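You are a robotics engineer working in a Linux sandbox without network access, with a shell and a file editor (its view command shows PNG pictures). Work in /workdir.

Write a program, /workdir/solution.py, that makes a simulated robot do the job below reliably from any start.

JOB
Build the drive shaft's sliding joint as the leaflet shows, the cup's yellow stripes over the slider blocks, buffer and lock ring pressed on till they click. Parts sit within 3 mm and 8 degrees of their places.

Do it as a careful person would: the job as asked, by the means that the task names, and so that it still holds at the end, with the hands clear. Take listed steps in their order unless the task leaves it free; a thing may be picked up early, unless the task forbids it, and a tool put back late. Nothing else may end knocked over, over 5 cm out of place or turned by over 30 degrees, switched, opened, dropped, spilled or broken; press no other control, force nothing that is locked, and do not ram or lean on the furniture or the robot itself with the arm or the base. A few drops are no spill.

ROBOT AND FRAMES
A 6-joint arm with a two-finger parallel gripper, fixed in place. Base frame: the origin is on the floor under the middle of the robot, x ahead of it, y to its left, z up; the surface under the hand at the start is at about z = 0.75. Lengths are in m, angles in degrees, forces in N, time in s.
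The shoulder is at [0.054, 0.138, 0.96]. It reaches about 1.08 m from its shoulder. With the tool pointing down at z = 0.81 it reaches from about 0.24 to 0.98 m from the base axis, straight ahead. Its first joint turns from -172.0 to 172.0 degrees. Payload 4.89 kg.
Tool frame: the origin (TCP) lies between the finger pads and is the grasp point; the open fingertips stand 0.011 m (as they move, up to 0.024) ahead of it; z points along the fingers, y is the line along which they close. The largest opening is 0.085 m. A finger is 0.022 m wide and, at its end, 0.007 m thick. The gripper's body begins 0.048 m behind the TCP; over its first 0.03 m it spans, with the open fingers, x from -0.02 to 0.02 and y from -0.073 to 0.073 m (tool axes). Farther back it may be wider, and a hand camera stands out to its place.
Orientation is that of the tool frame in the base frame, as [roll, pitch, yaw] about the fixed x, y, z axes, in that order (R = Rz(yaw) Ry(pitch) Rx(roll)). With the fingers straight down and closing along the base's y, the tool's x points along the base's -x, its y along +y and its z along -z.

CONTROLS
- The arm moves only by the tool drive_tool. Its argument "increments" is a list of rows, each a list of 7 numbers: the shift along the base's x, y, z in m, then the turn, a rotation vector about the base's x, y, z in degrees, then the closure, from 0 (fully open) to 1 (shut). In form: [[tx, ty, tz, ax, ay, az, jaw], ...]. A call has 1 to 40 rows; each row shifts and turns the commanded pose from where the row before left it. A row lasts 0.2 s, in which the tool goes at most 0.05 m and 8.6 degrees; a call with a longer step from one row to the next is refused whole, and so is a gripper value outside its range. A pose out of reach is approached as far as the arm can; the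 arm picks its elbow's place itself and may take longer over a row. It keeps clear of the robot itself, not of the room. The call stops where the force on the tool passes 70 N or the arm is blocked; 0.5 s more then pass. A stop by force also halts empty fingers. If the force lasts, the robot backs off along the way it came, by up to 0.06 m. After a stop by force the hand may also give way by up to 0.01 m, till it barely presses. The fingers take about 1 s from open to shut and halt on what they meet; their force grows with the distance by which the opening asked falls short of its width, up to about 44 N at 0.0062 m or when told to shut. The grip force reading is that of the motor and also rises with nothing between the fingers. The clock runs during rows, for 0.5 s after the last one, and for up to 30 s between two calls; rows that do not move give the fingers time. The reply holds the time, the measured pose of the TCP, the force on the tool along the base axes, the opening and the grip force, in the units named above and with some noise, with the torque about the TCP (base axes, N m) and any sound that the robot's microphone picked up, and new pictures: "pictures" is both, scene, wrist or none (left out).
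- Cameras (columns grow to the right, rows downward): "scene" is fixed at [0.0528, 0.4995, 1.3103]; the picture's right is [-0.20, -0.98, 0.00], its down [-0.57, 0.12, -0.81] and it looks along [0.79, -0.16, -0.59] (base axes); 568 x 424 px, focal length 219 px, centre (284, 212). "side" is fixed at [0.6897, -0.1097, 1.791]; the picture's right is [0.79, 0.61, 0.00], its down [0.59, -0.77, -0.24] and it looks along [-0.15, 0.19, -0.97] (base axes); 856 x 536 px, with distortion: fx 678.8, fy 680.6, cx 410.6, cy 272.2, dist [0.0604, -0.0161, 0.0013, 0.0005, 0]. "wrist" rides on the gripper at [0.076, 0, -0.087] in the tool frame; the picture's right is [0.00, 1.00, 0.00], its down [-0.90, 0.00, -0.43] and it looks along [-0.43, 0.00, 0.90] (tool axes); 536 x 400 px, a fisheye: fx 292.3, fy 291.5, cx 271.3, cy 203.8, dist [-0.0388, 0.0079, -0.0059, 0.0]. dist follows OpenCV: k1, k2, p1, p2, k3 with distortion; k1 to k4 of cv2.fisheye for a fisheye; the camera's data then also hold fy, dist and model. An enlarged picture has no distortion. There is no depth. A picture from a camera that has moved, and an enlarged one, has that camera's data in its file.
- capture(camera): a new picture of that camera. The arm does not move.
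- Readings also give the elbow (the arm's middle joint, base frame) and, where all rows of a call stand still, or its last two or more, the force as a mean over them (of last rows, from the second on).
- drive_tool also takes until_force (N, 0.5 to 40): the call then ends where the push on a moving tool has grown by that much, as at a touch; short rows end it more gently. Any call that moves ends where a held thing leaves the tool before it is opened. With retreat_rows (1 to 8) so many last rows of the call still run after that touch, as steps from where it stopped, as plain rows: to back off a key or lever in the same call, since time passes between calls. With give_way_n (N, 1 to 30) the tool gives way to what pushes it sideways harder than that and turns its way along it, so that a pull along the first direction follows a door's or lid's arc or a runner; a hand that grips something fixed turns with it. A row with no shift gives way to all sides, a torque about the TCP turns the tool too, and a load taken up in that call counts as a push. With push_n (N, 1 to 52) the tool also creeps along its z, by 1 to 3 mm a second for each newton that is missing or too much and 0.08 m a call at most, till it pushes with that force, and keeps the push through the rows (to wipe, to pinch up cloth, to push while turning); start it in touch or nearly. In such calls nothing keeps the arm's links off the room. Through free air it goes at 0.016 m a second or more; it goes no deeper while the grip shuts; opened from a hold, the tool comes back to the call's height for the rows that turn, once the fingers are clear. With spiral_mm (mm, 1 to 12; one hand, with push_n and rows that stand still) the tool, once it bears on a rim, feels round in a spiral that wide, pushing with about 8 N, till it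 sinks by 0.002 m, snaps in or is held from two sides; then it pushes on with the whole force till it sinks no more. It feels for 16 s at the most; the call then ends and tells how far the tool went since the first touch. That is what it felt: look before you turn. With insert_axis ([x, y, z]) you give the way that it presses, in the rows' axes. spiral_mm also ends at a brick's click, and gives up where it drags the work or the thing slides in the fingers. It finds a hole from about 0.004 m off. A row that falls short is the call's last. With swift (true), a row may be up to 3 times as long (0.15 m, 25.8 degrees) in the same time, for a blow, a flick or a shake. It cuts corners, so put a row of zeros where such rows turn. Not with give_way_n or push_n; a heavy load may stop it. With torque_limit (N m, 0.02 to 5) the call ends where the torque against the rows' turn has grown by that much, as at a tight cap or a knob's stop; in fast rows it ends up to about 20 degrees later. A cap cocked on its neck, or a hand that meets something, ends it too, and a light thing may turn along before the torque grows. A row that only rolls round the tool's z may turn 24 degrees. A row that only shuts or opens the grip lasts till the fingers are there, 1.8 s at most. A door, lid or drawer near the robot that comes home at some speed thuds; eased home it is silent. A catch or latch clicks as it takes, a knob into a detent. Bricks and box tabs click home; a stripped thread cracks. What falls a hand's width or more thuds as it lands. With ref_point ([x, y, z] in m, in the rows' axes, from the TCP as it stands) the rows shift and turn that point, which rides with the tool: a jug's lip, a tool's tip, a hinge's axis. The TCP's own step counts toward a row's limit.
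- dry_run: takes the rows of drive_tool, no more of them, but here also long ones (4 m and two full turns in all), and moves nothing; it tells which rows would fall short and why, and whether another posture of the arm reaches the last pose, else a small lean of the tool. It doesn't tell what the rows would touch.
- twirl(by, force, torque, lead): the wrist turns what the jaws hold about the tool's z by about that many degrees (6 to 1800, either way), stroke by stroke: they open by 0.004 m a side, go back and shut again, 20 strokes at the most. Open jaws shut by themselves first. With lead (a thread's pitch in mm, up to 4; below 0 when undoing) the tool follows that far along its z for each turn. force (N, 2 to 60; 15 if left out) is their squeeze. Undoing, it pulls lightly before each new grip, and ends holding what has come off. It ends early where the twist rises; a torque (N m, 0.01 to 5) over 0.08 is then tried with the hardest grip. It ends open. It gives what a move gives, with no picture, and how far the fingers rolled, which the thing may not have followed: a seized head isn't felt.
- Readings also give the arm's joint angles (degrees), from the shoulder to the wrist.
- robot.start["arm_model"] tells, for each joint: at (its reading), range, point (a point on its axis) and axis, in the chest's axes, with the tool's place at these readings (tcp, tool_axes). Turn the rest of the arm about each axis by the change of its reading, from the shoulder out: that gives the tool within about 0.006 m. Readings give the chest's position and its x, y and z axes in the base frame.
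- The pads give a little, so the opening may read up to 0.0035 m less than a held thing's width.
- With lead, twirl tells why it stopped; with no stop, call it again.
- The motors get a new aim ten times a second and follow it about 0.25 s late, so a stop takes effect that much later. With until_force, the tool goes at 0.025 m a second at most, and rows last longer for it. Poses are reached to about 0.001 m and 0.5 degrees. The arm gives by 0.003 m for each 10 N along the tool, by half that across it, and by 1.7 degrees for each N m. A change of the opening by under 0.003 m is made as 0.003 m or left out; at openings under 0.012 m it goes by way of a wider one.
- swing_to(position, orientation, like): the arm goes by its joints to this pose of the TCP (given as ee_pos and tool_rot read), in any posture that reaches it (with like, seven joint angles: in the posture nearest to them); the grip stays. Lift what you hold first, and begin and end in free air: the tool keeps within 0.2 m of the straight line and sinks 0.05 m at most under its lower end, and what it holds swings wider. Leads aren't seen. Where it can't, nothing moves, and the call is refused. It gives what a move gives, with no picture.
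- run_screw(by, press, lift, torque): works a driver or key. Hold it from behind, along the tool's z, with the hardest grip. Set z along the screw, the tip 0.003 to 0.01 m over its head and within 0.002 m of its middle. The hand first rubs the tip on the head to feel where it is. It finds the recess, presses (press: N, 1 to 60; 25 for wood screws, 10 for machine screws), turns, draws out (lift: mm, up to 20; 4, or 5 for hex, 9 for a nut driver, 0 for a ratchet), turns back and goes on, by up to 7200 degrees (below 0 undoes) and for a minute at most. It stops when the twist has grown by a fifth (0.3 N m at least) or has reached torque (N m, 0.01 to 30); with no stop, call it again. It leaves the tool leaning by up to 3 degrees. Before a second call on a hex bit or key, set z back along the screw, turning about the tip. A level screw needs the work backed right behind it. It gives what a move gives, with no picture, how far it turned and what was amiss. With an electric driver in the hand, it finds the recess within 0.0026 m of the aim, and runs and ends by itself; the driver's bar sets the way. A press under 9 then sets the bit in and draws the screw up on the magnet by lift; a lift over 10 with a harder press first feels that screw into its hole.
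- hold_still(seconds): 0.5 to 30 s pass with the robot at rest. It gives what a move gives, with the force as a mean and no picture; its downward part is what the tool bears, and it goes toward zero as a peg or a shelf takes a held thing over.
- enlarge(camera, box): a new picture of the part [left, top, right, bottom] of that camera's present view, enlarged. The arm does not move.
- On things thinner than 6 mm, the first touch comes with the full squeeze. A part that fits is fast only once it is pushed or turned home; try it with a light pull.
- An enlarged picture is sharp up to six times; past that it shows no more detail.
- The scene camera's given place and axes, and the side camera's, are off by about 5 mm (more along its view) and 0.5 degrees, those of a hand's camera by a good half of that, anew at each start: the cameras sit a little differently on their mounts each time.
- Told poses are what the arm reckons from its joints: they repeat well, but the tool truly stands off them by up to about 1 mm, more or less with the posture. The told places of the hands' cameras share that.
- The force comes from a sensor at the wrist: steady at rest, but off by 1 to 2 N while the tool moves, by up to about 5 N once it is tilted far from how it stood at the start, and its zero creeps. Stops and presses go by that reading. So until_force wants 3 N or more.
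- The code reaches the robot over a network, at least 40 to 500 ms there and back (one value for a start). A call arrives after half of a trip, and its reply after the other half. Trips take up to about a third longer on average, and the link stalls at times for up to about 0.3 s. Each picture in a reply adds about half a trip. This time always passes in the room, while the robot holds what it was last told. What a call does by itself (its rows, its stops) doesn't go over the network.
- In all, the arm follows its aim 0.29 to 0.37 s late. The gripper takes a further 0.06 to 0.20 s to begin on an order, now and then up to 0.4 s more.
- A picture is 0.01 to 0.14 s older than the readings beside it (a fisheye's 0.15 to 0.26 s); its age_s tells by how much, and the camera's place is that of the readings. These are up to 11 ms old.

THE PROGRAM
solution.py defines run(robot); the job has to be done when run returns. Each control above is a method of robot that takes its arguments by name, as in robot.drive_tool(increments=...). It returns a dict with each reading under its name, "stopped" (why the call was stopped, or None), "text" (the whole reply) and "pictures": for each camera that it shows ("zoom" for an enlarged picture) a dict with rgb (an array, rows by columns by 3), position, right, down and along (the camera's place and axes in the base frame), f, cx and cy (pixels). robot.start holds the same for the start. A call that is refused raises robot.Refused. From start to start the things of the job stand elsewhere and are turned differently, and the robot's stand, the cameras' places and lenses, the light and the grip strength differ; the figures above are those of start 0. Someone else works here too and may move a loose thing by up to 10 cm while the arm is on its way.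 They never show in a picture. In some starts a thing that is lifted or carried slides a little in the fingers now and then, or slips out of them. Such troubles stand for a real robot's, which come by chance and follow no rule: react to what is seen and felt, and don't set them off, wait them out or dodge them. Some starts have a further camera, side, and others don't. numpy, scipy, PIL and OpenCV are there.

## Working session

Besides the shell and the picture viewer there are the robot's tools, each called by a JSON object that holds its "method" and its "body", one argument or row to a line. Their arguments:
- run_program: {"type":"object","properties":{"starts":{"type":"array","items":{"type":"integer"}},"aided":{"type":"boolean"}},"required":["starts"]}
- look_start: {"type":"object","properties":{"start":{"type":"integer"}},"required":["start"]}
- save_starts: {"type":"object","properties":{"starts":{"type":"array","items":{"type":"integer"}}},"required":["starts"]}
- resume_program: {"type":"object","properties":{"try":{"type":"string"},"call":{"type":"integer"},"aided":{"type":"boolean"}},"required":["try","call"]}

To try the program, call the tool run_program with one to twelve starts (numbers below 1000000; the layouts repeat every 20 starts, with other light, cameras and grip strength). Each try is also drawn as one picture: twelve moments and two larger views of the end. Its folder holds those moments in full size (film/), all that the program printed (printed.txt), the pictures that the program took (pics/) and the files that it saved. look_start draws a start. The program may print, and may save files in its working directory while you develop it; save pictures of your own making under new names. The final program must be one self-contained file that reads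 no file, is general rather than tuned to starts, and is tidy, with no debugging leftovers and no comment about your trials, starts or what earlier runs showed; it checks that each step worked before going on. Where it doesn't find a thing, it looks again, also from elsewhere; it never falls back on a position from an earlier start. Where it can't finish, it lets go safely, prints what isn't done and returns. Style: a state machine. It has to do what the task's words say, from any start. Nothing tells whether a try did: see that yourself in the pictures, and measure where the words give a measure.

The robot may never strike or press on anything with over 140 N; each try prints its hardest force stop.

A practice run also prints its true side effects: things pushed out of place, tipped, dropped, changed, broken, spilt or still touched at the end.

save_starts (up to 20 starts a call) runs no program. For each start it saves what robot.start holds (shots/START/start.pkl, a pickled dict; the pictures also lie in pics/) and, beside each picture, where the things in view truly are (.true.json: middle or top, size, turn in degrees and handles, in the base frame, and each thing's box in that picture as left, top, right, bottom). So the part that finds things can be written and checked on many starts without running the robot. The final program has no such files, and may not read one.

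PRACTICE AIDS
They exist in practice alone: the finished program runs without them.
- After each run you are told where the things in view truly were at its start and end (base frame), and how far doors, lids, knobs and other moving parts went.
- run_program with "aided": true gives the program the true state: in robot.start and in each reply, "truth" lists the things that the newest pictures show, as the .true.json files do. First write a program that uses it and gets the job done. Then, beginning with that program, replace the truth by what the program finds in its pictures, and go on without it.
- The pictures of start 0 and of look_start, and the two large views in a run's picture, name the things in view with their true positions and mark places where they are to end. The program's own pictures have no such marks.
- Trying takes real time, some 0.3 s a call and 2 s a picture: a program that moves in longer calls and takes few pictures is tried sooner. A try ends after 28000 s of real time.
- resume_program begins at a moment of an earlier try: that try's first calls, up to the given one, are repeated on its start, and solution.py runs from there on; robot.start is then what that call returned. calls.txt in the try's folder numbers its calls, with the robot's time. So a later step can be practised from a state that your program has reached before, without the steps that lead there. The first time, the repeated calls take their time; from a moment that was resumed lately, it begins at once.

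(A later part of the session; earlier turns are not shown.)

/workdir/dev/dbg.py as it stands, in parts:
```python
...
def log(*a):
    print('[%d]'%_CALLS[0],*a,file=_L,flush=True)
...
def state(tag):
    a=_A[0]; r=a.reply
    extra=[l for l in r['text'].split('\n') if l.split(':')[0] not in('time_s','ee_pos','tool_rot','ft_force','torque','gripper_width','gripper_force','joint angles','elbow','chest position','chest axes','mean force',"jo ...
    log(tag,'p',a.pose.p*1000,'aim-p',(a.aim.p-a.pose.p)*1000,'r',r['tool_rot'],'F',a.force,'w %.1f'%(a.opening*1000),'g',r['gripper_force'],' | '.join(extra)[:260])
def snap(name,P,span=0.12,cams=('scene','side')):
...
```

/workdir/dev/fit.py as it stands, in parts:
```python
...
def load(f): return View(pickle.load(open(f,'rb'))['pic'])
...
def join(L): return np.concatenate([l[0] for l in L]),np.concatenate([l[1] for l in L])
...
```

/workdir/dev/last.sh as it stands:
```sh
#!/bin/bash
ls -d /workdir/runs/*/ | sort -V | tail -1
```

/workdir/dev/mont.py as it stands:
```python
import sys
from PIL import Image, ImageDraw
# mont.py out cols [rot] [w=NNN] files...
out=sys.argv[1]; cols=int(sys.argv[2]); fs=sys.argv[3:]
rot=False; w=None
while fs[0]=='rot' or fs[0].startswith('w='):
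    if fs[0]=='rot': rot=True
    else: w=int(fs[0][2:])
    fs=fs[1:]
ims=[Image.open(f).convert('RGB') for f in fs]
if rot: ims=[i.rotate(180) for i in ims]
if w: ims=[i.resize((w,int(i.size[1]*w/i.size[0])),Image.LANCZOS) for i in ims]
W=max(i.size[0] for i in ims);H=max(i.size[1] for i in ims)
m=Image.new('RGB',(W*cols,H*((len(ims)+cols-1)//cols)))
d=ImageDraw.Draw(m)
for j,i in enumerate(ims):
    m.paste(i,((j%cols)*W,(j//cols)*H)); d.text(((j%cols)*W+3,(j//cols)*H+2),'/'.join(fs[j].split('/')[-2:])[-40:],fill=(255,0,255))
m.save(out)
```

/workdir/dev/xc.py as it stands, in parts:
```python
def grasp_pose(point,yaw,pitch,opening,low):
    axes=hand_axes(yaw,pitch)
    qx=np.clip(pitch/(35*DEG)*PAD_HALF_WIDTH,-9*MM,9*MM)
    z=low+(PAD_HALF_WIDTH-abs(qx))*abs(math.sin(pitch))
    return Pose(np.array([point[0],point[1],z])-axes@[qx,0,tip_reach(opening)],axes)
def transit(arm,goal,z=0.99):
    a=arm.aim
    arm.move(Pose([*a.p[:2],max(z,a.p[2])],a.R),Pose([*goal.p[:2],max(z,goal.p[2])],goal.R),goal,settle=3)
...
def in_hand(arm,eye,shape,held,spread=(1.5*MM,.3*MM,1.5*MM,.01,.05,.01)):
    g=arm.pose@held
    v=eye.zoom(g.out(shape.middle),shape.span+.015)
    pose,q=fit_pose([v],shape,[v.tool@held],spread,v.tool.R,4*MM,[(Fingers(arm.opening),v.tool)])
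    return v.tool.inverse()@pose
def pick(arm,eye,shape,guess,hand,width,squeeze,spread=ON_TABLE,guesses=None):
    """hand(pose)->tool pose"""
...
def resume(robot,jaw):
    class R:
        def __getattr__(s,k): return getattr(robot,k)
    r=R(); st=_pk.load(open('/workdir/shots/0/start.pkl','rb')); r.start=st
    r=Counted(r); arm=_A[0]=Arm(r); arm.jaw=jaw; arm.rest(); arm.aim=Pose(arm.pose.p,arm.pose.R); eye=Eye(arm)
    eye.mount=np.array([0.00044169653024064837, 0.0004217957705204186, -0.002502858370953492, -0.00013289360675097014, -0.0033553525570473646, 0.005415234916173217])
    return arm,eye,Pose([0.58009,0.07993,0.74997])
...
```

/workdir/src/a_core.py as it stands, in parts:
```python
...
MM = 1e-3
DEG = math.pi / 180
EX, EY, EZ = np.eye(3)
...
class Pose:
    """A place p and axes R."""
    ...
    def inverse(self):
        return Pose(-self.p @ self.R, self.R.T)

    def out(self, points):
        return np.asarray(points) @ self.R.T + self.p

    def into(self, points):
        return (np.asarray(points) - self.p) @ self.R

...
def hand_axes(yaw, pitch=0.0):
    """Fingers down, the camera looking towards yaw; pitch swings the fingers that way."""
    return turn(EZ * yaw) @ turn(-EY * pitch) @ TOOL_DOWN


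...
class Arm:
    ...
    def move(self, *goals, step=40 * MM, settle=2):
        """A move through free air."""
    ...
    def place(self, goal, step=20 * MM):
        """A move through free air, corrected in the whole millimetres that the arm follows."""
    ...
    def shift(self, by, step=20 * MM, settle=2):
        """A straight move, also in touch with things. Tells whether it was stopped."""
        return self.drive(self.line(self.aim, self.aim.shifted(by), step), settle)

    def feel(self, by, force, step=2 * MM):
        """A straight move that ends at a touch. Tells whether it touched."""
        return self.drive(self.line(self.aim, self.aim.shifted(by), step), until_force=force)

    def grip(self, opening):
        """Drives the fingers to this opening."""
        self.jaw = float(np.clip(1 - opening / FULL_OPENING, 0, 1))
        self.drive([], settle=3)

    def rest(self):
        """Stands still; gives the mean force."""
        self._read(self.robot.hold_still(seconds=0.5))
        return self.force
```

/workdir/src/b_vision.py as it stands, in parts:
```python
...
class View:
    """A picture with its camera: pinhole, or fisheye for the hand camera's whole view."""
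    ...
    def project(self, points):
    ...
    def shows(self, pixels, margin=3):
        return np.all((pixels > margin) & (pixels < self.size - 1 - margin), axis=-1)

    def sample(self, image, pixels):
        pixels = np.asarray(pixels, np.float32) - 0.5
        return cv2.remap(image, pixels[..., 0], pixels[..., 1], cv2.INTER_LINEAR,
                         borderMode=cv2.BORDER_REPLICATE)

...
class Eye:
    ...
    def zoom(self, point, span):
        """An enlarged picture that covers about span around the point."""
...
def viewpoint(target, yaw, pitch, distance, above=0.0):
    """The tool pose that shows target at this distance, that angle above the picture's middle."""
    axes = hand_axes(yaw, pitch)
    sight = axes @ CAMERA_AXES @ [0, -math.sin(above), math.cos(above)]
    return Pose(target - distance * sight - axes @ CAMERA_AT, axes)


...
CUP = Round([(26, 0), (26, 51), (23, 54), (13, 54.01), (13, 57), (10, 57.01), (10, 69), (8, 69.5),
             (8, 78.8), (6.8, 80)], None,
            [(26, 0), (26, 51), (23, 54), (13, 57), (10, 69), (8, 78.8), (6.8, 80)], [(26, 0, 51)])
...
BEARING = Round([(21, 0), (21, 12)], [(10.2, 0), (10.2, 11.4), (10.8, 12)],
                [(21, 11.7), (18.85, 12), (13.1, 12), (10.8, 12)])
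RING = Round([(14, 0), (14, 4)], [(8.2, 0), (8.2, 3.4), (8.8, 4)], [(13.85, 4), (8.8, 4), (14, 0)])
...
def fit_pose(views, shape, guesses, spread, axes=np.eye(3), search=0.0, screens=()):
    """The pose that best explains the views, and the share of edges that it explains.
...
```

{"method": "resume_program", "body": {
  "try": "017_start0",
  "call": 223,
  "aided": true
}}

```text
start 0: the program ran to its end; ended at 431 s after 59 calls; force stops 0; side effects: none; picture: runs/018_start0/film.png
truly, at the start (base frame, m): rubber boot middle [0.375, 0.139, 0.775], turned 18.0 degrees; cross pin middle [0.529, 0.357, 0.765], turned -89.0 degrees; slider block middle [0.638, 0.255, 0.758], turned 17.0 degrees; slider block middle [0.74, 0.083, 0.758], turned -155.0 degrees; striped drive cup middle [0.591, -0.082, 0.79], turned 2.0 degrees; boot band middle [0.645, 0.4, 0.754], turned -159.0 degrees; stub bearing middle [0.461, 0.02, 0.756], turned 88.0 degrees; end buffer middle [0.7, 0.197, 0.756], turned -51.0 degrees; lock ring middle [0.635, -0.2, 0.764], turned -90.0 degrees; drive shaft leaflet middle [0.869, 0.08, 0.883], turned -90.0 degrees
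truly, at the end (base frame, m): rubber boot middle [0.58, 0.08, 0.831], turned 27.0 degrees; cross pin middle [0.58, 0.08, 0.871], turned -89.0 degrees; slider block middle [0.58, 0.097, 0.87], turned -90.0 degrees; slider block middle [0.58, 0.064, 0.87], turned -91.0 degrees; striped drive cup middle [0.58, 0.079, 0.887], turned 90.0 degrees; boot band middle [0.58, 0.08, 0.851], turned -159.0 degrees; stub bearing middle [0.58, 0.079, 0.918], turned 88.0 degrees; end buffer middle [0.58, 0.08, 0.889], turned -52.0 degrees; lock ring middle [0.635, -0.2, 0.764], turned -90.0 degrees; drive shaft leaflet middle [0.869, 0.08, 0.883], turned -90.0 degrees
```

```bash
cd /workdir; d=$(dev/last.sh); cat $d/log.txt | cut -c1-200; python3 dev/mont.py /tmp/m.jpg 4 w=360 $d/o*.jpg; tail -1 $d/calls.txt
```

```text
[4]  fit o001_band q 0.81 p [644.62 399.64 749.45] moved [-0.38 -0.36 -0.55] rot [ 0.  0. -0.]
[7] down p [648.  399.4 773.3] aim-p [-0.01 -0.22 -0.04] r [-179.6, -34.8, -179.9] F [-0.27 -1.71  0.07] w 77.7 g 0.0 
[8] shut p [647.9 399.5 773.4] aim-p [ 0.09 -0.32 -0.14] r [-179.7, -35.3, -179.8] F [-0.3  -1.68  0.36] w 60.9 g 21.2 
[9] lifted p [648.  399.6 812.7] aim-p [-0.01 -0.42  0.56] r [-179.7, -35.1, -179.8] F [-0.51 -1.55 -0.03] w 60.9 g 21.1 
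[10]  fit o002_band q 0.94 p [644.49 399.44 788.9 ] moved [ 0.33 -0.31  0.04] rot [-0.02 -0.25 -0.01]
[11] held [-10.83  -0.05  21.48] F [-0.42 -1.61 -0.17]
[13]  fit o003_band q 0.87 p [580.12  79.72 940.31] moved [ 0.06 -0.02 -0.08] rot [-0.   -0.07 -0.  ]
[15] pre p [583.6  79.2 933.4] aim-p [ 0.41 -0.7   0.27] r [-179.6, -35.8, -179.6] F [-0.15 -1.07 -0.13] w 60.9 g 21.0 
[16] pre p [583.6  79.8 898.5] aim-p [ 0.41 -0.3   0.17] r [-179.6, -35.7, -179.6] F [-0.2  -1.94 -0.4 ] w 60.9 g 21.4 
[17] truth scene [('r boot', [0.58, 0.08, 0.831], 27.0, 0), ('ss pin', [0.58, 0.08, 0.871], -89.0, 11), (' block', [0.58, 0.097, 0.87], -90.0, 0), (' block', [0.58, 0.064, 0.87], -91.0, 0), ('ve cup',
[18]  fit o005_band q 0.73 p [579.88  79.53 874.72] moved [-0.1  -0.03  0.07] rot [ 0.01 -0.84  0.01]
[20] False [ -0.07  -0.17 118.37] [-0.08 -1.72  0.36] [0.22, -0.06, -0.21]
[22] False [ -0.17  -0.37 110.47] [-0.32 -1.63 -0.05] [0.17, -0.02, -0.18]
[24] False [ -0.07  -0.17 103.57] [-0.19 -1.36  0.26] [0.15, -0.05, -0.17]
[26] False [-0.17 -0.27 96.07] [ 0.05 -1.56 -0.46] [0.17, 0.02, -0.16]
[28] True [-0.03 -0.27 95.66] [ 0.53 -1.97  0.2 ] [0.2, 0.02, -0.19]
[28] end p [583.8  79.9 869.3] aim-p [0. 0. 0.] r [-179.6, -35.7, -179.6] F [ 0.53 -1.97  0.2 ] w 60.9 g 20.9 
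[29] band F [ 0.53 -1.97  0.2 ] [('e cup', [0, -1, 137], 90.0, 0), (' band', [0, 0, 101], -159.0, 0)]
[30] truth scene [('r boot', [0.58, 0.08, 0.831], 27.0, 0), ('ss pin', [0.58, 0.08, 0.871], -89.0, 11), (' block', [0.58, 0.097, 0.87], -90.0, 0), (' block', [0.58, 0.064, 0.87], -91.0, 0), ('ve cup',
[33] band F [-0.39 -1.39 -0.11] [('e cup', [0, -1, 137], 90.0, 0), (' band', [0, 0, 101], -159.0, 0)]
[34] truth scene [('r boot', [0.58, 0.08, 0.831], 27.0, 0), ('ss pin', [0.58, 0.08, 0.871], -89.0, 11), (' block', [0.58, 0.097, 0.87], -90.0, 0), (' block', [0.58, 0.064, 0.87], -91.0, 0), ('ve cup',
[36]  fit o008_bearing q 1.00 p [461.57  19.42 749.89] moved [ 0.57 -0.58 -0.11] rot [-0.  0. -0.]
[39] down p [461.2  19.2 774.4] aim-p [ 0.33  0.53 -0.5 ] r [-179.7, 0.0, -179.8] F [-0.65 -0.53  0.65] w 58.0 g 0.0 
[40] shut p [461.2  19.2 774.5] aim-p [ 0.33  0.53 -0.6 ] r [-179.7, 0.0, -179.8] F [-0.67 -0.62  0.82] w 42.0 g 39.3 
[41] lifted p [461.2  19.2 814.2] aim-p [ 0.33  0.53 -0.3 ] r [-179.7, 0.0, -179.7] F [-1.   -0.73 -0.1 ] w 42.0 g 39.8 
[42]  fit o009_bearing q 0.92 p [461.51  19.06 789.29] moved [ 0.03 -0.35  0.3 ] rot [ 0.03 -0.11  0.  ]
[44]  fit o010_bearing q 0.90 p [579.73  78.85 939.99] moved [-0.01 -0.01  0.  ] rot [ 0.01 -0.03  0.  ]
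[45] pre p [579.7  79.  955.1] aim-p [ 0.32  0.43 -0.19] r [-179.7, 0.0, -179.8] F [-0.74 -0.95 -0.3 ] w 42.0 g 40.0 
[47] False [ -0.15  -1.07 173.22] [-0.67 -0.62  0.19] [0.11, -0.1, 0.01]
[49] False [  0.05  -1.27 166.02] [-0.89 -0.54  0.44] [0.1, -0.11, 0.0]
[51] True [  0.75  -0.67 162.92] [-0.73 -0.54  0.6 ] [0.11, -0.14, 0.0]
[52] press p [580.5  79.4 937.8] aim-p [ 0.  0. -2.] r [-179.7, 0.0, -179.8] F [-1.86 -0.5   5.24] w 42.0 g 39.7 
[52] [  0.75  -0.67 162.92]
[53] press p [580.5  79.4 937.8] aim-p [ 0.  0. -4.] r [-179.7, 0.0, -179.7] F [-2.91 -0.39 10.01] w 42.0 g 39.9 
[53] [  0.75  -0.67 162.92]
[54] press p [580.6  79.3 936. ] aim-p [-0.1  0.1 -4.2] r [-179.7, 0.1, -179.7] F [-2.63  0.01 10.75] w 42.0 g 40.2 
[54] [  0.9   -0.77 161.12]
[55] brg F [-2.63  0.01 10.75] [('e cup', [0, -1, 137], 90.0, 0), (' band', [0, 0, 101], -159.0, 0), ('aring', [1, -1, 168], 88.0, 0)]
[59] truth scene [('r boot', [0.58, 0.08, 0.831], 27.0, 0), ('ss pin', [0.58, 0.08, 0.871], -89.0, 11), (' block', [0.58, 0.097, 0.87], -90.0, 0), (' block', [0.58, 0.064, 0.87], -91.0, 0), ('ve cup',
282 431.0 s enlarge
```

View /tmp/m.jpg

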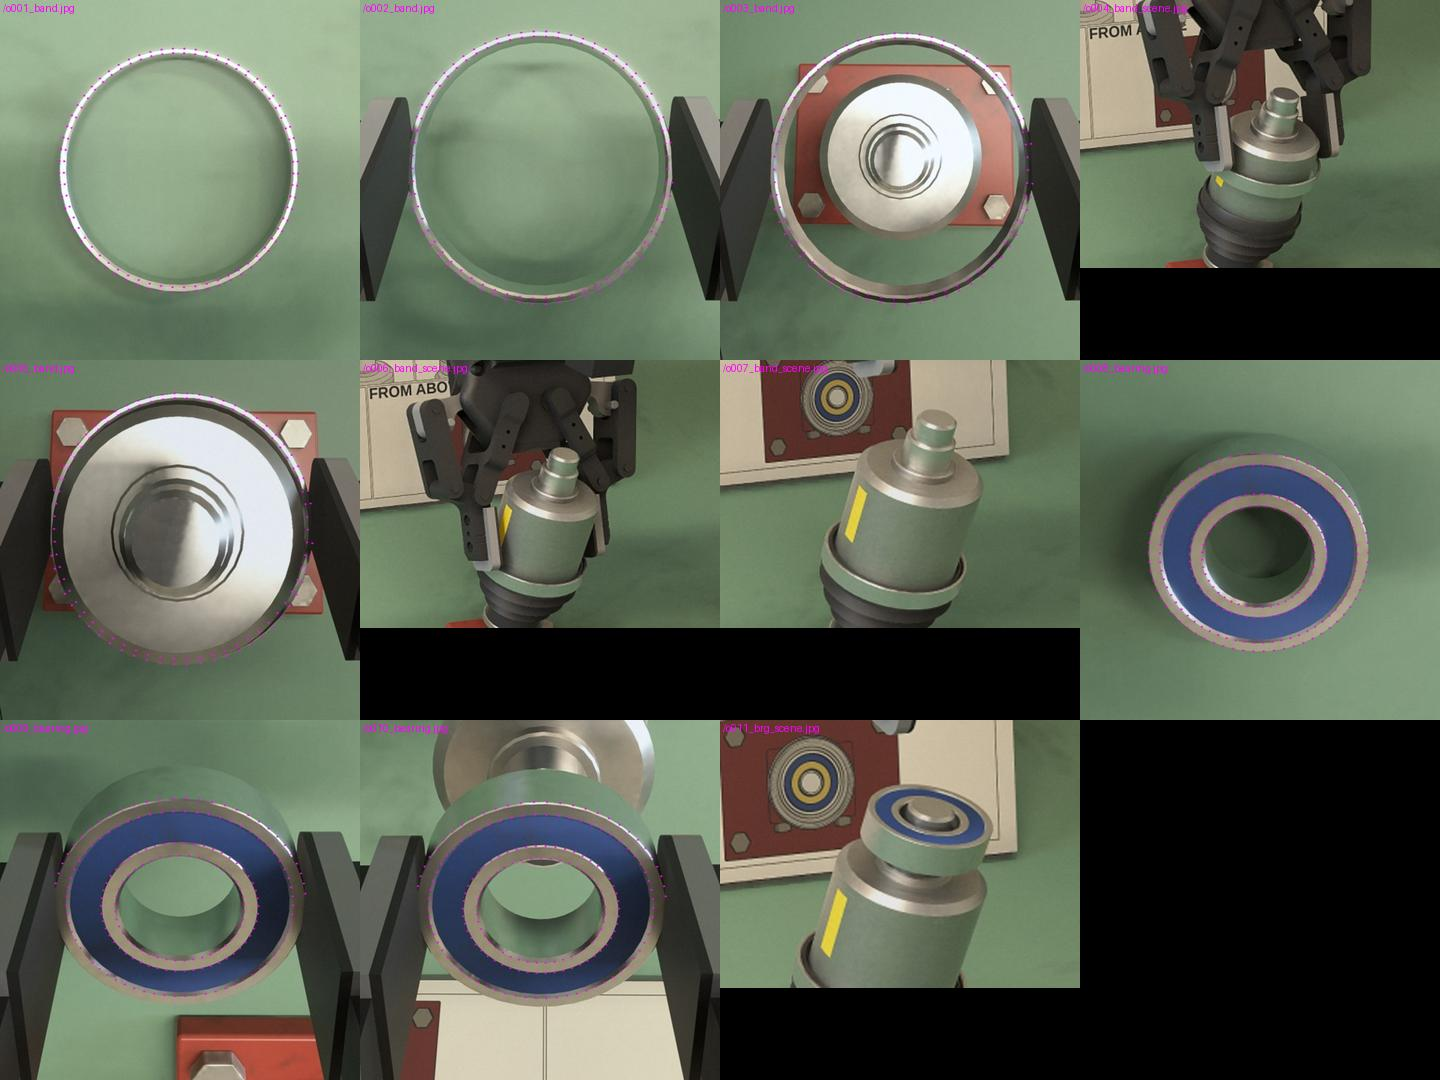

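```bash
cd /workdir
cat > dev/x11.py <<'E'
def tr(tag,names):
    a=_A[0]; r=a.robot.capture(camera='scene')
    log(tag,'F',a.force,[(t['name'][-5:],np.round((np.array(t['centre'])-[.58,.08,.75])*1000).astype(int).tolist(),t['yaw'],t['tilt']) for t in r['truth'] if t['name'] in names and abs(t['centre'][0]-.58)+abs(t['centre'][1]-.08)<.06])
def run(robot):
    arm,eye,F=resume(robot,1-32/85); ALL=['striped drive cup','boot band','stub bearing','lock ring']
    heard=lambda: [l for l in arm.reply['text'].split('\n') if 'heard' in l]
    for k in range(7):
        arm.shift(-EZ*.002); log(F.into(arm.pose.p)*1000-[0,0,24.9],arm.force,heard())
    tr('brg',ALL)
    arm.shift(EZ*min(.012,arm.force[2]/2400)); arm.grip(.052); arm.shift(EZ*.05); tr('brg',ALL); snap('brg',F.out(EZ*.15),span=.1,cams=['scene'])
    arm.move(viewpoint(F.out(EZ*.165),0,10*DEG,.13)); v=eye.zoom(F.out(EZ*.16),.08)
    C,q=fit_pose([v],BEARING,[Pose(F.out(EZ*.154))],[.001,.001,.002,.01,.01,.001],search=.003)
    C,q=fit_pose([v],CUP,[Pose(F.out(EZ*.097))],[.001,.001,.0003,.01,.01,.001],search=.003,screens=[(BEARING,C)])
    held=pick(arm,eye,RING,Pose([.635,-.2,.762]),lambda P:grasp_pose(P.p,0,0,.028,.7625),.028,.01)
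    T=C.out(EZ*.08); log(held.p*1000)
    tool=lambda z: Pose([*T[:2],.75+z])@held.inverse()
    transit(arm,tool(.19),1.02); held=in_hand(arm,eye,RING,held,(1.5*MM,.2*MM,.05*MM,.002,.03,.002)); arm.place(tool(.18)); state('pre')
    t=arm.feel(-EZ*.016,4,step=1*MM); arm.rest(); log(t,F.into((arm.pose@held).p)*1000,arm.force,arm.reply['torque'])
    for k in range(10):
        arm.shift(-EZ*.002); log(F.into((arm.pose@held).p)*1000,arm.force,arm.opening,heard())
        if heard(): break
    tr('ring',ALL)
    arm.shift(EZ*min(.015,arm.force[2]/2400)); arm.grip(.04); arm.shift(EZ*.05); tr('ring',ALL); snap('ring',F.out(EZ*.15),span=.1,cams=['scene'])
E
cat src/a_core.py src/b_vision.py dev/dbg.py dev/xc.py dev/x11.py > solution.py
```

```text
(no output)
```

{"method": "resume_program", "body": {
  "try": "018_start0",
  "call": 277,
  "aided": true
}}

```text
start 0: the program ran to its end; ended at 493 s after 48 calls; force stops 0; side effects: none; picture: runs/019_start0/film.png
truly, at the start (base frame, m): rubber boot middle [0.375, 0.139, 0.775], turned 18.0 degrees; cross pin middle [0.529, 0.357, 0.765], turned -89.0 degrees; slider block middle [0.638, 0.255, 0.758], turned 17.0 degrees; slider block middle [0.74, 0.083, 0.758], turned -155.0 degrees; striped drive cup middle [0.591, -0.082, 0.79], turned 2.0 degrees; boot band middle [0.645, 0.4, 0.754], turned -159.0 degrees; stub bearing middle [0.461, 0.02, 0.756], turned 88.0 degrees; end buffer middle [0.7, 0.197, 0.756], turned -51.0 degrees; lock ring middle [0.635, -0.2, 0.764], turned -90.0 degrees; drive shaft leaflet middle [0.869, 0.08, 0.883], turned -90.0 degrees
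truly, at the end (base frame, m): rubber boot middle [0.58, 0.08, 0.83], turned 27.0 degrees; striped drive cup middle [0.58, 0.079, 0.887], turned 89.0 degrees; boot band middle [0.58, 0.08, 0.851], turned -159.0 degrees; stub bearing middle [0.58, 0.079, 0.911], turned 87.0 degrees; lock ring middle [0.58, 0.08, 0.921], turned -90.0 degrees; drive shaft leaflet middle [0.869, 0.08, 0.883], turned -90.0 degrees
```

```bash
cd /workdir; d=$(dev/last.sh); grep -v truth $d/log.txt | cut -c1-170; python3 dev/mont.py /tmp/m.jpg 4 w=330 $d/o*.jpg; tail -1 $d/calls.txt
```

```text
[2] [  0.41  -0.83 161.13] [-0.74  1.77 13.43] []
[3] [  0.21  -0.73 160.13] [-1.9   1.7  16.23] []
[4] [  0.31  -0.93 158.43] [-4.58  1.91 17.82] []
[5] [  0.41  -0.83 158.13] [-2.5   1.75 19.61] []
[6] [  0.41  -0.63 155.13] [-2.85  1.42 19.48] []
[7] [  0.41  -0.53 153.63] [-3.09 -0.79 20.14] []
[8] [  0.51  -0.83 151.93] [-2.57  1.91 21.05] []
[9] brg F [-2.57  1.91 21.05] [('e cup', [0, -1, 137], 89.0, 0), (' band', [0, 0, 101], -159.0, 0), ('aring', [0, -1, 161], 87.0, 0)]
[13] brg F [-0.79 -0.7   0.01] [('e cup', [0, -1, 137], 89.0, 0), (' band', [0, 0, 101], -159.0, 0), ('aring', [0, -1, 161], 87.0, 0)]
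[16]  fit o002_bearing q 0.86 p [580.64  79.18 904.71] moved [ 0.55 -0.75  0.74] rot [-0.19  0.13 -0.  ]
[16]  fit o003_cup q 0.91 p [580.35  79.5  846.92] moved [ 0.26 -0.43 -0.05] rot [ 0.07  0.07 -0.  ]
[18]  fit o004_ring q 0.87 p [ 635.15 -200.23  762.09] moved [ 0.15 -0.23  0.09] rot [ 0. -0.  0.]
[22] down p [ 635.6 -199.8  785.5] aim-p [0.7  0.05 4.8 ] r [-179.9, -0.3, 179.9] F [-0.59 -0.94  0.78] w 44.1 g 0.0 
[23] shut p [ 635.6 -199.8  785.6] aim-p [0.7  0.05 4.7 ] r [-179.9, -0.3, 179.9] F [-0.61 -0.88  0.88] w 27.9 g 38.1 
[24] lifted p [ 635.2 -199.6  825.4] aim-p [ 1.1  -0.15  4.9 ] r [-179.9, -0.3, 179.9] F [-0.49 -0.63  0.03] w 27.9 g 38.3 
[25]  fit o005_ring q 0.88 p [ 634.47 -199.62  802.04] moved [ 0.26  0.38 -0.15] rot [-0.13  0.35 -0.  ]
[25] [ 0.59 -0.   23.37]
[27]  fit o006_ring q 0.88 p [579.58  78.95 935.34] moved [ 0.02 -0.02  0.  ] rot [ 0.   -0.01  0.  ]
[30] pre p [581.1  79.8 953.8] aim-p [0.94 0.72 4.57] r [-179.7, -0.3, 179.9] F [-0.71 -0.33  0.05] w 27.9 g 38.9 
[32] True [  0.38  -0.37 173.17] [-1.1  -1.25  0.09] [0.09, -0.13, -0.02]
[33] [  0.58  -0.47 172.17] [-1.02 -1.1   0.38] 0.0279 []
[34] [  0.48  -0.47 170.07] [-1.38 -2.13  0.93] 0.0279 []
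[35] [  0.58  -0.25 168.87] [-2.05 -3.71  2.61] 0.0279 []
[36] [  0.62  -0.31 168.76] [-2.5  -1.25  7.83] 0.0279 []
[37] [  0.62  -0.35 168.76] [-4.27 -3.49 12.59] 0.0279 []
[38] [  0.66  -0.31 168.66] [-4.58 -0.88 17.01] 0.0279 []
[39] [  0.66  -0.41 168.36] [-5.48 -1.28 21.19] 0.0279 []
[40] [  0.96  -0.67 167.36] [-5.23 -0.74 22.42] 0.0279 []
[41] [  0.96  -0.67 167.36] [-6.63 -0.69 26.7 ] 0.0279 []
[42] [  0.96  -0.57 167.36] [-7.5  -0.57 31.36] 0.0279 []
[43] ring F [-7.5  -0.57 31.36] [('e cup', [0, -1, 137], 89.0, 0), (' band', [0, 0, 101], -159.0, 0), ('aring', [0, -1, 161], 87.0, 0), (' ring', [1, 0, 170], -90.0, 0)]
[47] ring F [-1.01 -0.24  0.53] [('e cup', [0, -1, 137], 89.0, 0), (' band', [0, 0, 101], -159.0, 0), ('aring', [0, -1, 161], 87.0, 0), (' ring', [0, 0, 171], -90.0, 0)]
325 492.4 s enlarge
```

View /tmp/m.jpg

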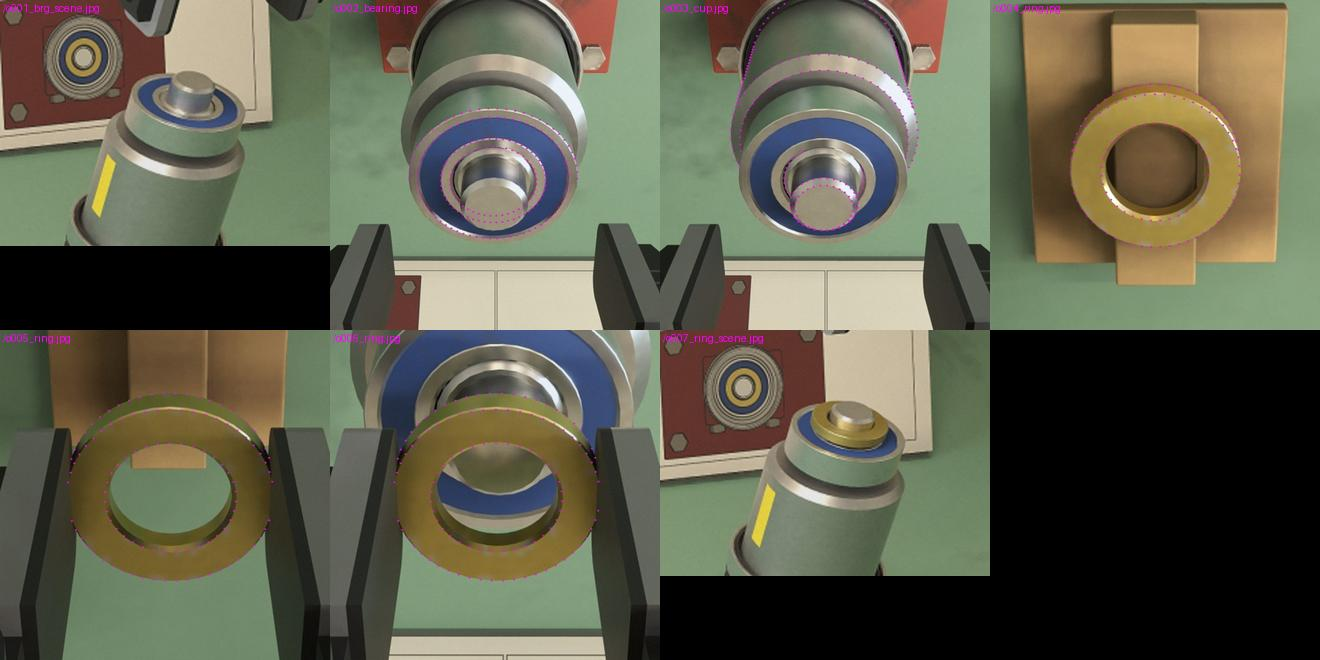

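```bash
cd /workdir
cat > dev/x12.py <<'E'
def tr(tag,names):
    a=_A[0]; r=a.robot.capture(camera='scene')
    log(tag,'F',a.force,[(t['name'][-5:],np.round((np.array(t['centre'])-[.58,.08,.75])*1000).astype(int).tolist(),t['yaw'],t['tilt']) for t in r['truth'] if t['name'] in names and abs(t['centre'][0]-.58)+abs(t['centre'][1]-.08)<.06])
def run(robot):
    arm,eye,F=resume(robot,1-40/85); ALL=['striped drive cup','boot band','stub bearing','lock ring']
    heard=lambda: [l for l in arm.reply['text'].split('\n') if 'heard' in l]
    arm.grip(.0185); state('open')
    arm.place(Pose([.5804,.0795,.75+.18+.024],hand_axes(0)))
    t=arm.feel(-EZ*.016,4,step=1*MM); state('t')
    for k in range(8):
        arm.shift(-EZ*.003); log(F.into(arm.pose.p)*1000-[0,0,24.1],arm.force,arm.opening,heard())
        if heard() or arm.force[2]>48: break
    print(arm.reply['text'])
    arm.shift(EZ*.05); tr('ring',ALL); snap('ring',F.out(EZ*.15),span=.1,cams=['scene'])
    arm.grip(.07)
    arm.move(viewpoint(F.out(EZ*.165),0,35*DEG,.13)); v=eye.zoom(F.out(EZ*.165),.06)
    C,q=fit_pose([v],RING,[Pose([.5804,.0795,.75+.167])],[.0002,.0002,.002,.01,.01,.001],search=.003)
E
cat src/a_core.py src/b_vision.py dev/dbg.py dev/xc.py dev/x12.py > solution.py
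```

```text
(no output)
```

{"method": "resume_program", "body": {
  "try": "019_start0",
  "call": 325,
  "aided": true
}}

```text
start 0: the program ran to its end; ended at 517 s after 17 calls; force stops 0; side effects: none; picture: runs/020_start0/film.png
truly, at the start (base frame, m): rubber boot middle [0.375, 0.139, 0.775], turned 18.0 degrees; cross pin middle [0.529, 0.357, 0.765], turned -89.0 degrees; slider block middle [0.638, 0.255, 0.758], turned 17.0 degrees; slider block middle [0.74, 0.083, 0.758], turned -155.0 degrees; striped drive cup middle [0.591, -0.082, 0.79], turned 2.0 degrees; boot band middle [0.645, 0.4, 0.754], turned -159.0 degrees; stub bearing middle [0.461, 0.02, 0.756], turned 88.0 degrees; end buffer middle [0.7, 0.197, 0.756], turned -51.0 degrees; lock ring middle [0.635, -0.2, 0.764], turned -90.0 degrees; drive shaft leaflet middle [0.869, 0.08, 0.883], turned -90.0 degrees
truly, at the end (base frame, m): rubber boot middle [0.58, 0.08, 0.83], turned 27.0 degrees; striped drive cup middle [0.58, 0.079, 0.887], turned 89.0 degrees; boot band middle [0.58, 0.08, 0.851], turned -159.0 degrees; stub bearing middle [0.58, 0.079, 0.911], turned 87.0 degrees; lock ring middle [0.58, 0.079, 0.919], turned -90.0 degrees; drive shaft leaflet middle [0.869, 0.08, 0.883], turned -90.0 degrees
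time_s: 510.2
ee_pos: [0.5801, 0.0798, 0.9452]
tool_rot: [-179.9, 0.3, 179.9]
ft_force: [-9.8, -0.9, 38.5]
mean force: [-10.07, -1.49, 39.82]
torque: [0.01, 0.11, -0.02]
gripper_width: 0.0204
gripper_force: 5.2
joint angles: [-6.0, 9.2, 0.0, 110.4, 119.8, 90.1, -5.8]
elbow: [0.128, -0.0001, 1.3799]
joints allow a turn about the tool's z of: [180.0, -170.0]
chest position: [-0.0008, -0.0002, 0.9601]
chest axes: [[1.0, 0.0, 0.0009], [0.0, 1.0, 0.0001], [-0.0009, -0.0001, 1.0]]
heard: snap
```

```bash
cd /workdir; d=$(dev/last.sh); grep -v truth $d/log.txt | cut -c1-170; python3 dev/mont.py /tmp/m.jpg 4 w=400 $d/o*.jpg; python3 - <<'E'
import json,glob
for s in range(20):
    T={}
    for f in glob.glob(f'/workdir/shots/{s}/pics/*.true.json'):
        for t in json.load(open(f))['things']: T[(t['name'],tuple(t['centre']))]=t
    print(s,' '.join('%s(%d,%d)'%(t['name'].split()[-1][:4],t['centre'][0]*1000,t['centre'][1]*1000) for t in sorted(T.values(),key=lambda t:t['name'].split()[-1])))
E
```

```text
[2] open p [581.3  79.6 990.2] aim-p [0. 0. 0.] r [-179.7, -0.2, 179.9] F [-0.83 -0.22  0.26] w 18.9 g 0.0 
[5] t p [580.2  79.8 946.7] aim-p [0. 0. 0.] r [-179.7, -0.2, 179.9] F [-0.7 -0.7  1.3] w 18.9 g 0.2 stopped in row 10: the force on the tool changed by as much as was as
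[6] [  0.41  -0.13 172.53] [-1.69 -0.74  7.5 ] 0.0189 []
[7] [  0.41  -0.23 172.43] [-3.83 -0.58 14.68] 0.0189 []
[8] [  0.41  -0.23 172.33] [-5.51 -0.32 21.71] 0.0189 []
[9] [  0.41  -0.23 172.23] [-7.11 -0.29 28.64] 0.0189 []
[10] [  0.41  -0.43 172.13] [-8.49 -0.23 35.12] 0.0191 []
[11] [  0.01  -0.13 171.13] [-10.07  -1.49  39.82] 0.0204 ['heard: snap']
[13] ring F [-0.1 -0.8  0.5] [('e cup', [0, -1, 137], 89.0, 0), (' band', [0, 0, 101], -159.0, 0), ('aring', [0, -1, 161], 87.0, 0), (' ring', [0, -1, 169], -90.0, 0)]
[17]  fit o002_ring q 0.75 p [580.45  79.25 917.48] moved [ 0.05 -0.25  0.48] rot [ 0.15  0.33 -0.  ]
0 band(645,400) bear(461,20) bloc(638,255) bloc(740,83) boot(375,139) buff(700,197) cup(591,-82) leaf(869,80) pin(529,357) ring(635,-200)
1 band(697,394) bear(374,42) bloc(527,314) bloc(411,442) boot(784,519) buff(401,305) cup(439,187) pin(531,455) ring(635,-100)
2 band(792,-274) bear(566,-526) bloc(556,-393) bloc(533,-362) boot(776,-150) buff(452,-556) cup(684,-407) pin(662,-230) ring(343,-697)
3 band(442,333) bear(647,-70) bloc(613,144) bloc(662,307) boot(530,218) buff(514,-318) cup(662,-319) lens(505,525) pin(531,305) ring(635,-250)
4 band(581,169) bear(516,-126) bloc(436,222) bloc(334,281) boot(709,29) buff(488,44) cup(590,-379) pin(531,305) ring(635,-250)
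5 band(846,-38) bear(651,-233) bloc(836,187) bloc(617,27) boot(842,360) buff(881,-194) cup(639,-151) pin(681,255) ring(785,-300)
6 band(626,-31) bear(418,6) bloc(657,443) bloc(703,533) boot(591,279) buff(479,-86) cup(390,-207) pin(531,405) ring(635,-150)
7 band(415,37) bear(633,-158) bloc(668,48) bloc(619,264) boot(572,189) buff(626,-78) cup(312,-100) leaf(866,-80) pin(531,305) ring(635,-250)
8 band(769,233) bear(580,19) bloc(559,122) bloc(713,340) boot(510,236) buff(670,226) cup(762,26) pin(631,405) ring(735,-150)
9 band(715,204) bear(511,-111) bloc(609,119) bloc(661,341) boot(451,65) buff(663,-127) cup(700,48) leaf(869,30) pin(531,305) ring(635,-250)
10 band(697,443) bear(547,238) bloc(650,202) bloc(592,358) boot(692,129) buff(676,-57) cup(605,-63) pin(531,355) ring(635,-200)
11 band(482,37) bear(727,-97) bloc(629,74) bloc(484,119) boot(746,288) buff(700,-17) cup(446,-167) leaf(869,-20) pin(531,255) ring(635,-300)
12 band(639,-28) bear(859,60) bloc(853,292) bloc(816,141) boot(546,60) buff(861,172) cup(737,173) pin(680,307) ring(785,-250)
13 band(692,-92) bear(788,-182) bloc(643,152) bloc(681,196) boot(603,-55) buff(778,-72) cup(616,-174) pin(631,305) ring(735,-250)
14 band(736,191) bear(475,186) bloc(574,318) bloc(534,168) boot(665,430) buff(730,-63) cup(692,15) pin(581,455) ring(685,-100)
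15 band(542,170) bear(723,-357) bloc(717,105) bloc(592,298) boot(670,8) buff(611,84) cup(514,-411) pin(531,255) ring(635,-300)
16 band(422,468) bear(519,-145) bloc(732,117) bloc(611,266) boot(461,196) buff(747,235) cup(751,63) pin(581,405) ring(685,-150)
17 band(898,501) bear(630,-90) bloc(742,288) bloc(773,274) boot(543,278) buff(781,-39) cup(737,39) pin(629,456) ring(735,-100)
18 band(571,272) bear(884,-157) bloc(687,266) bloc(735,262) boot(708,-11) buff(767,201) cup(529,123) pin(581,405) ring(685,-150)
19 band(551,255) bear(712,-58) bloc(703,159) bloc(526,342) boot(436,109) buff(527,-20) cup(736,25) leaf(905,173) pin(581,355) ring(685,-200)
```

View /tmp/m.jpg

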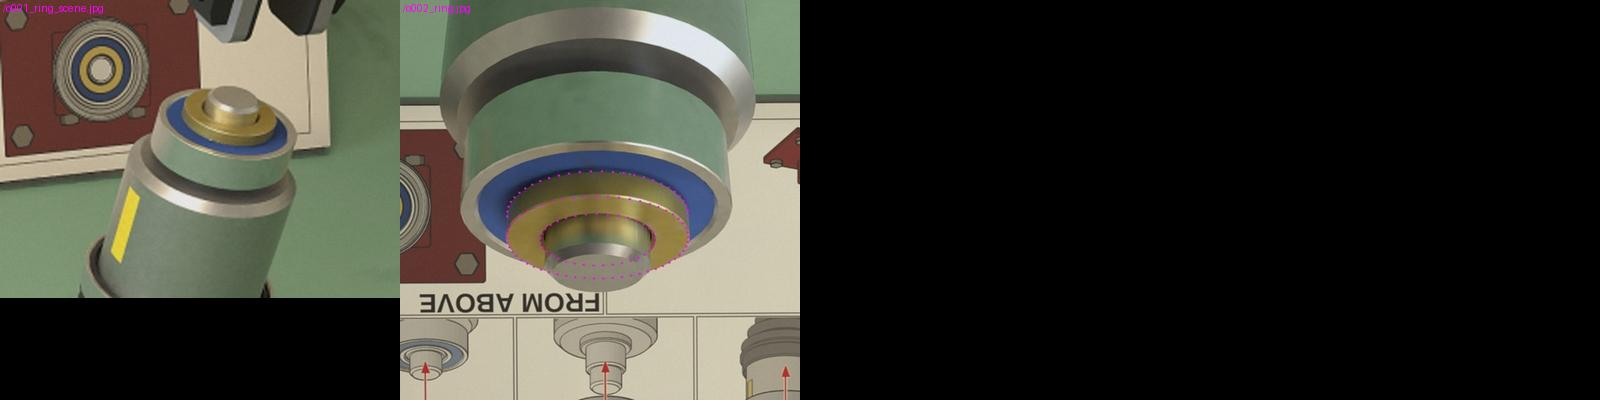

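```bash
cd /workdir
cat > dev/off.py <<'E'
import pickle,json,glob,sys
src=''.join(open('/workdir/src/'+f).read() for f in sorted(__import__('os').listdir('/workdir/src')) if f.endswith('.py'))
exec(src)
np.set_printoptions(precision=2,suppress=True,linewidth=200)
def start(s): return pickle.load(open(f'/workdir/shots/{s}/start.pkl','rb'))
def things(s):
    T={}
    for f in glob.glob(f'/workdir/shots/{s}/pics/*.true.json'):
        for t in json.load(open(f))['things']: T[(t['name'],tuple(t['centre']))]=t
    return list(T.values())
def wrist(st):
    return View(st['pictures']['wrist'],Pose(st['ee_pos'],Rotation.from_euler('xyz',st['tool_rot'],degrees=True).as_matrix()))
E
cat > /tmp/t.py <<'E'
exec(open('/workdir/dev/off.py').read())
from collections import defaultdict
D=defaultdict(list); ims=[]
for s in range(20):
    st=start(s); v=wrist(st); T=things(s)
    med=np.median(v.rgb[:250].reshape(-1,3),0)
    D['bench'].append([*np.log(med[[0,2]]/med[1]),np.log(med[1]/128)])
    D['z'].append([min(t['foot_top_z'][0] for t in T),st['ee_pos'][2],st['chest position'][2]])
    D['ee'].append(st['ee_pos'])
    for t in T:
        n=t['name'].split()[-1]; c=np.array(t['centre']); top=t['foot_top_z'][1]
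        r={'bearing':.016,'ring':.011,'cup':.018,'boot':.02}.get(n,0.001); z={'cup':.804,'boot':.79}.get(n,top)
        P=np.array([[c[0]+r*np.cos(a),c[1]+r*np.sin(a),z] for a in np.arange(12)*.52])
        u=v.project(P)
        if not v.shows(u).all() or u[:,1].max()>250: continue
        col=np.median(v.sample(v.rgb,u[None])[0],0)+3
        D[n].append([*(np.log(col[[0,2]]/col[1])-np.log(med[[0,2]]/med[1])),np.log(col.mean()/med.mean())])
    ims.append(v.rgb)
for k,a in D.items():
    a=np.array(a); print(k,len(a),'min',a.min(0),'med',np.median(a,0),'max',a.max(0))
cv2.imwrite('/tmp/m.jpg',cv2.resize(np.vstack([np.hstack(ims[i*4:i*4+4]) for i in range(3)]),None,fx=.75,fy=.75,interpolation=cv2.INTER_AREA)[...,::-1])
print([t for t in things(0) if 'leaf' in t['name']])
E
python3 /tmp/t.py
```

```text
bench 20 min [-0.17 -0.29 -0.09] med [-0.11 -0.21  0.2 ] max [-0.06 -0.14  0.42]
z 20 min [0.75 1.08 0.96] med [0.75 1.12 0.96] max [0.75 1.17 0.96]
ee 20 min [ 0.25 -0.43  1.08] med [0.49 0.15 1.12] max [0.62 0.4  1.17]
pin 17 min [ 0.12 -0.01  0.11] med [0.18 0.11 0.33] max [0.24 0.2  0.55]
block 26 min [ 0.06 -0.49 -0.25] med [ 0.21 -0.23  0.23] max [0.31 0.12 0.52]
cup 12 min [ 0.14  0.06 -0.17] med [ 0.18  0.09 -0.03] max [0.21 0.13 0.34]
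band 12 min [-0.06 -0.    0.05] med [-0.03  0.02  0.11] max [0.01 0.06 0.26]
bearing 14 min [-0.01  0.24 -0.38] med [ 0.05  0.38 -0.04] max [0.11 0.5  0.41]
buffer 15 min [ 0.61 -0.35 -0.23] med [ 0.75 -0.2   0.04] max [ 0.88 -0.1   0.18]
ring 13 min [ 0.24 -0.41 -0.59] med [ 0.31 -0.32 -0.29] max [ 0.37 -0.27  0.18]
boot 12 min [ 0.1 -0.  -1.4] med [ 0.17  0.11 -1.19] max [ 0.23  0.17 -1.09]
lens 1 min [ 0.84 -0.88 -0.18] med [ 0.84 -0.88 -0.18] max [ 0.84 -0.88 -0.18]
[{'name': 'drive shaft leaflet', 'centre': [0.869, 0.08, 0.883], 'size': [0.42, 0.193, 0.265], 'yaw': -90.0, 'tilt': 0, 'foot_top_z': [0.75, 1.015], 'box': [289, 138, 389, 216]}]
```

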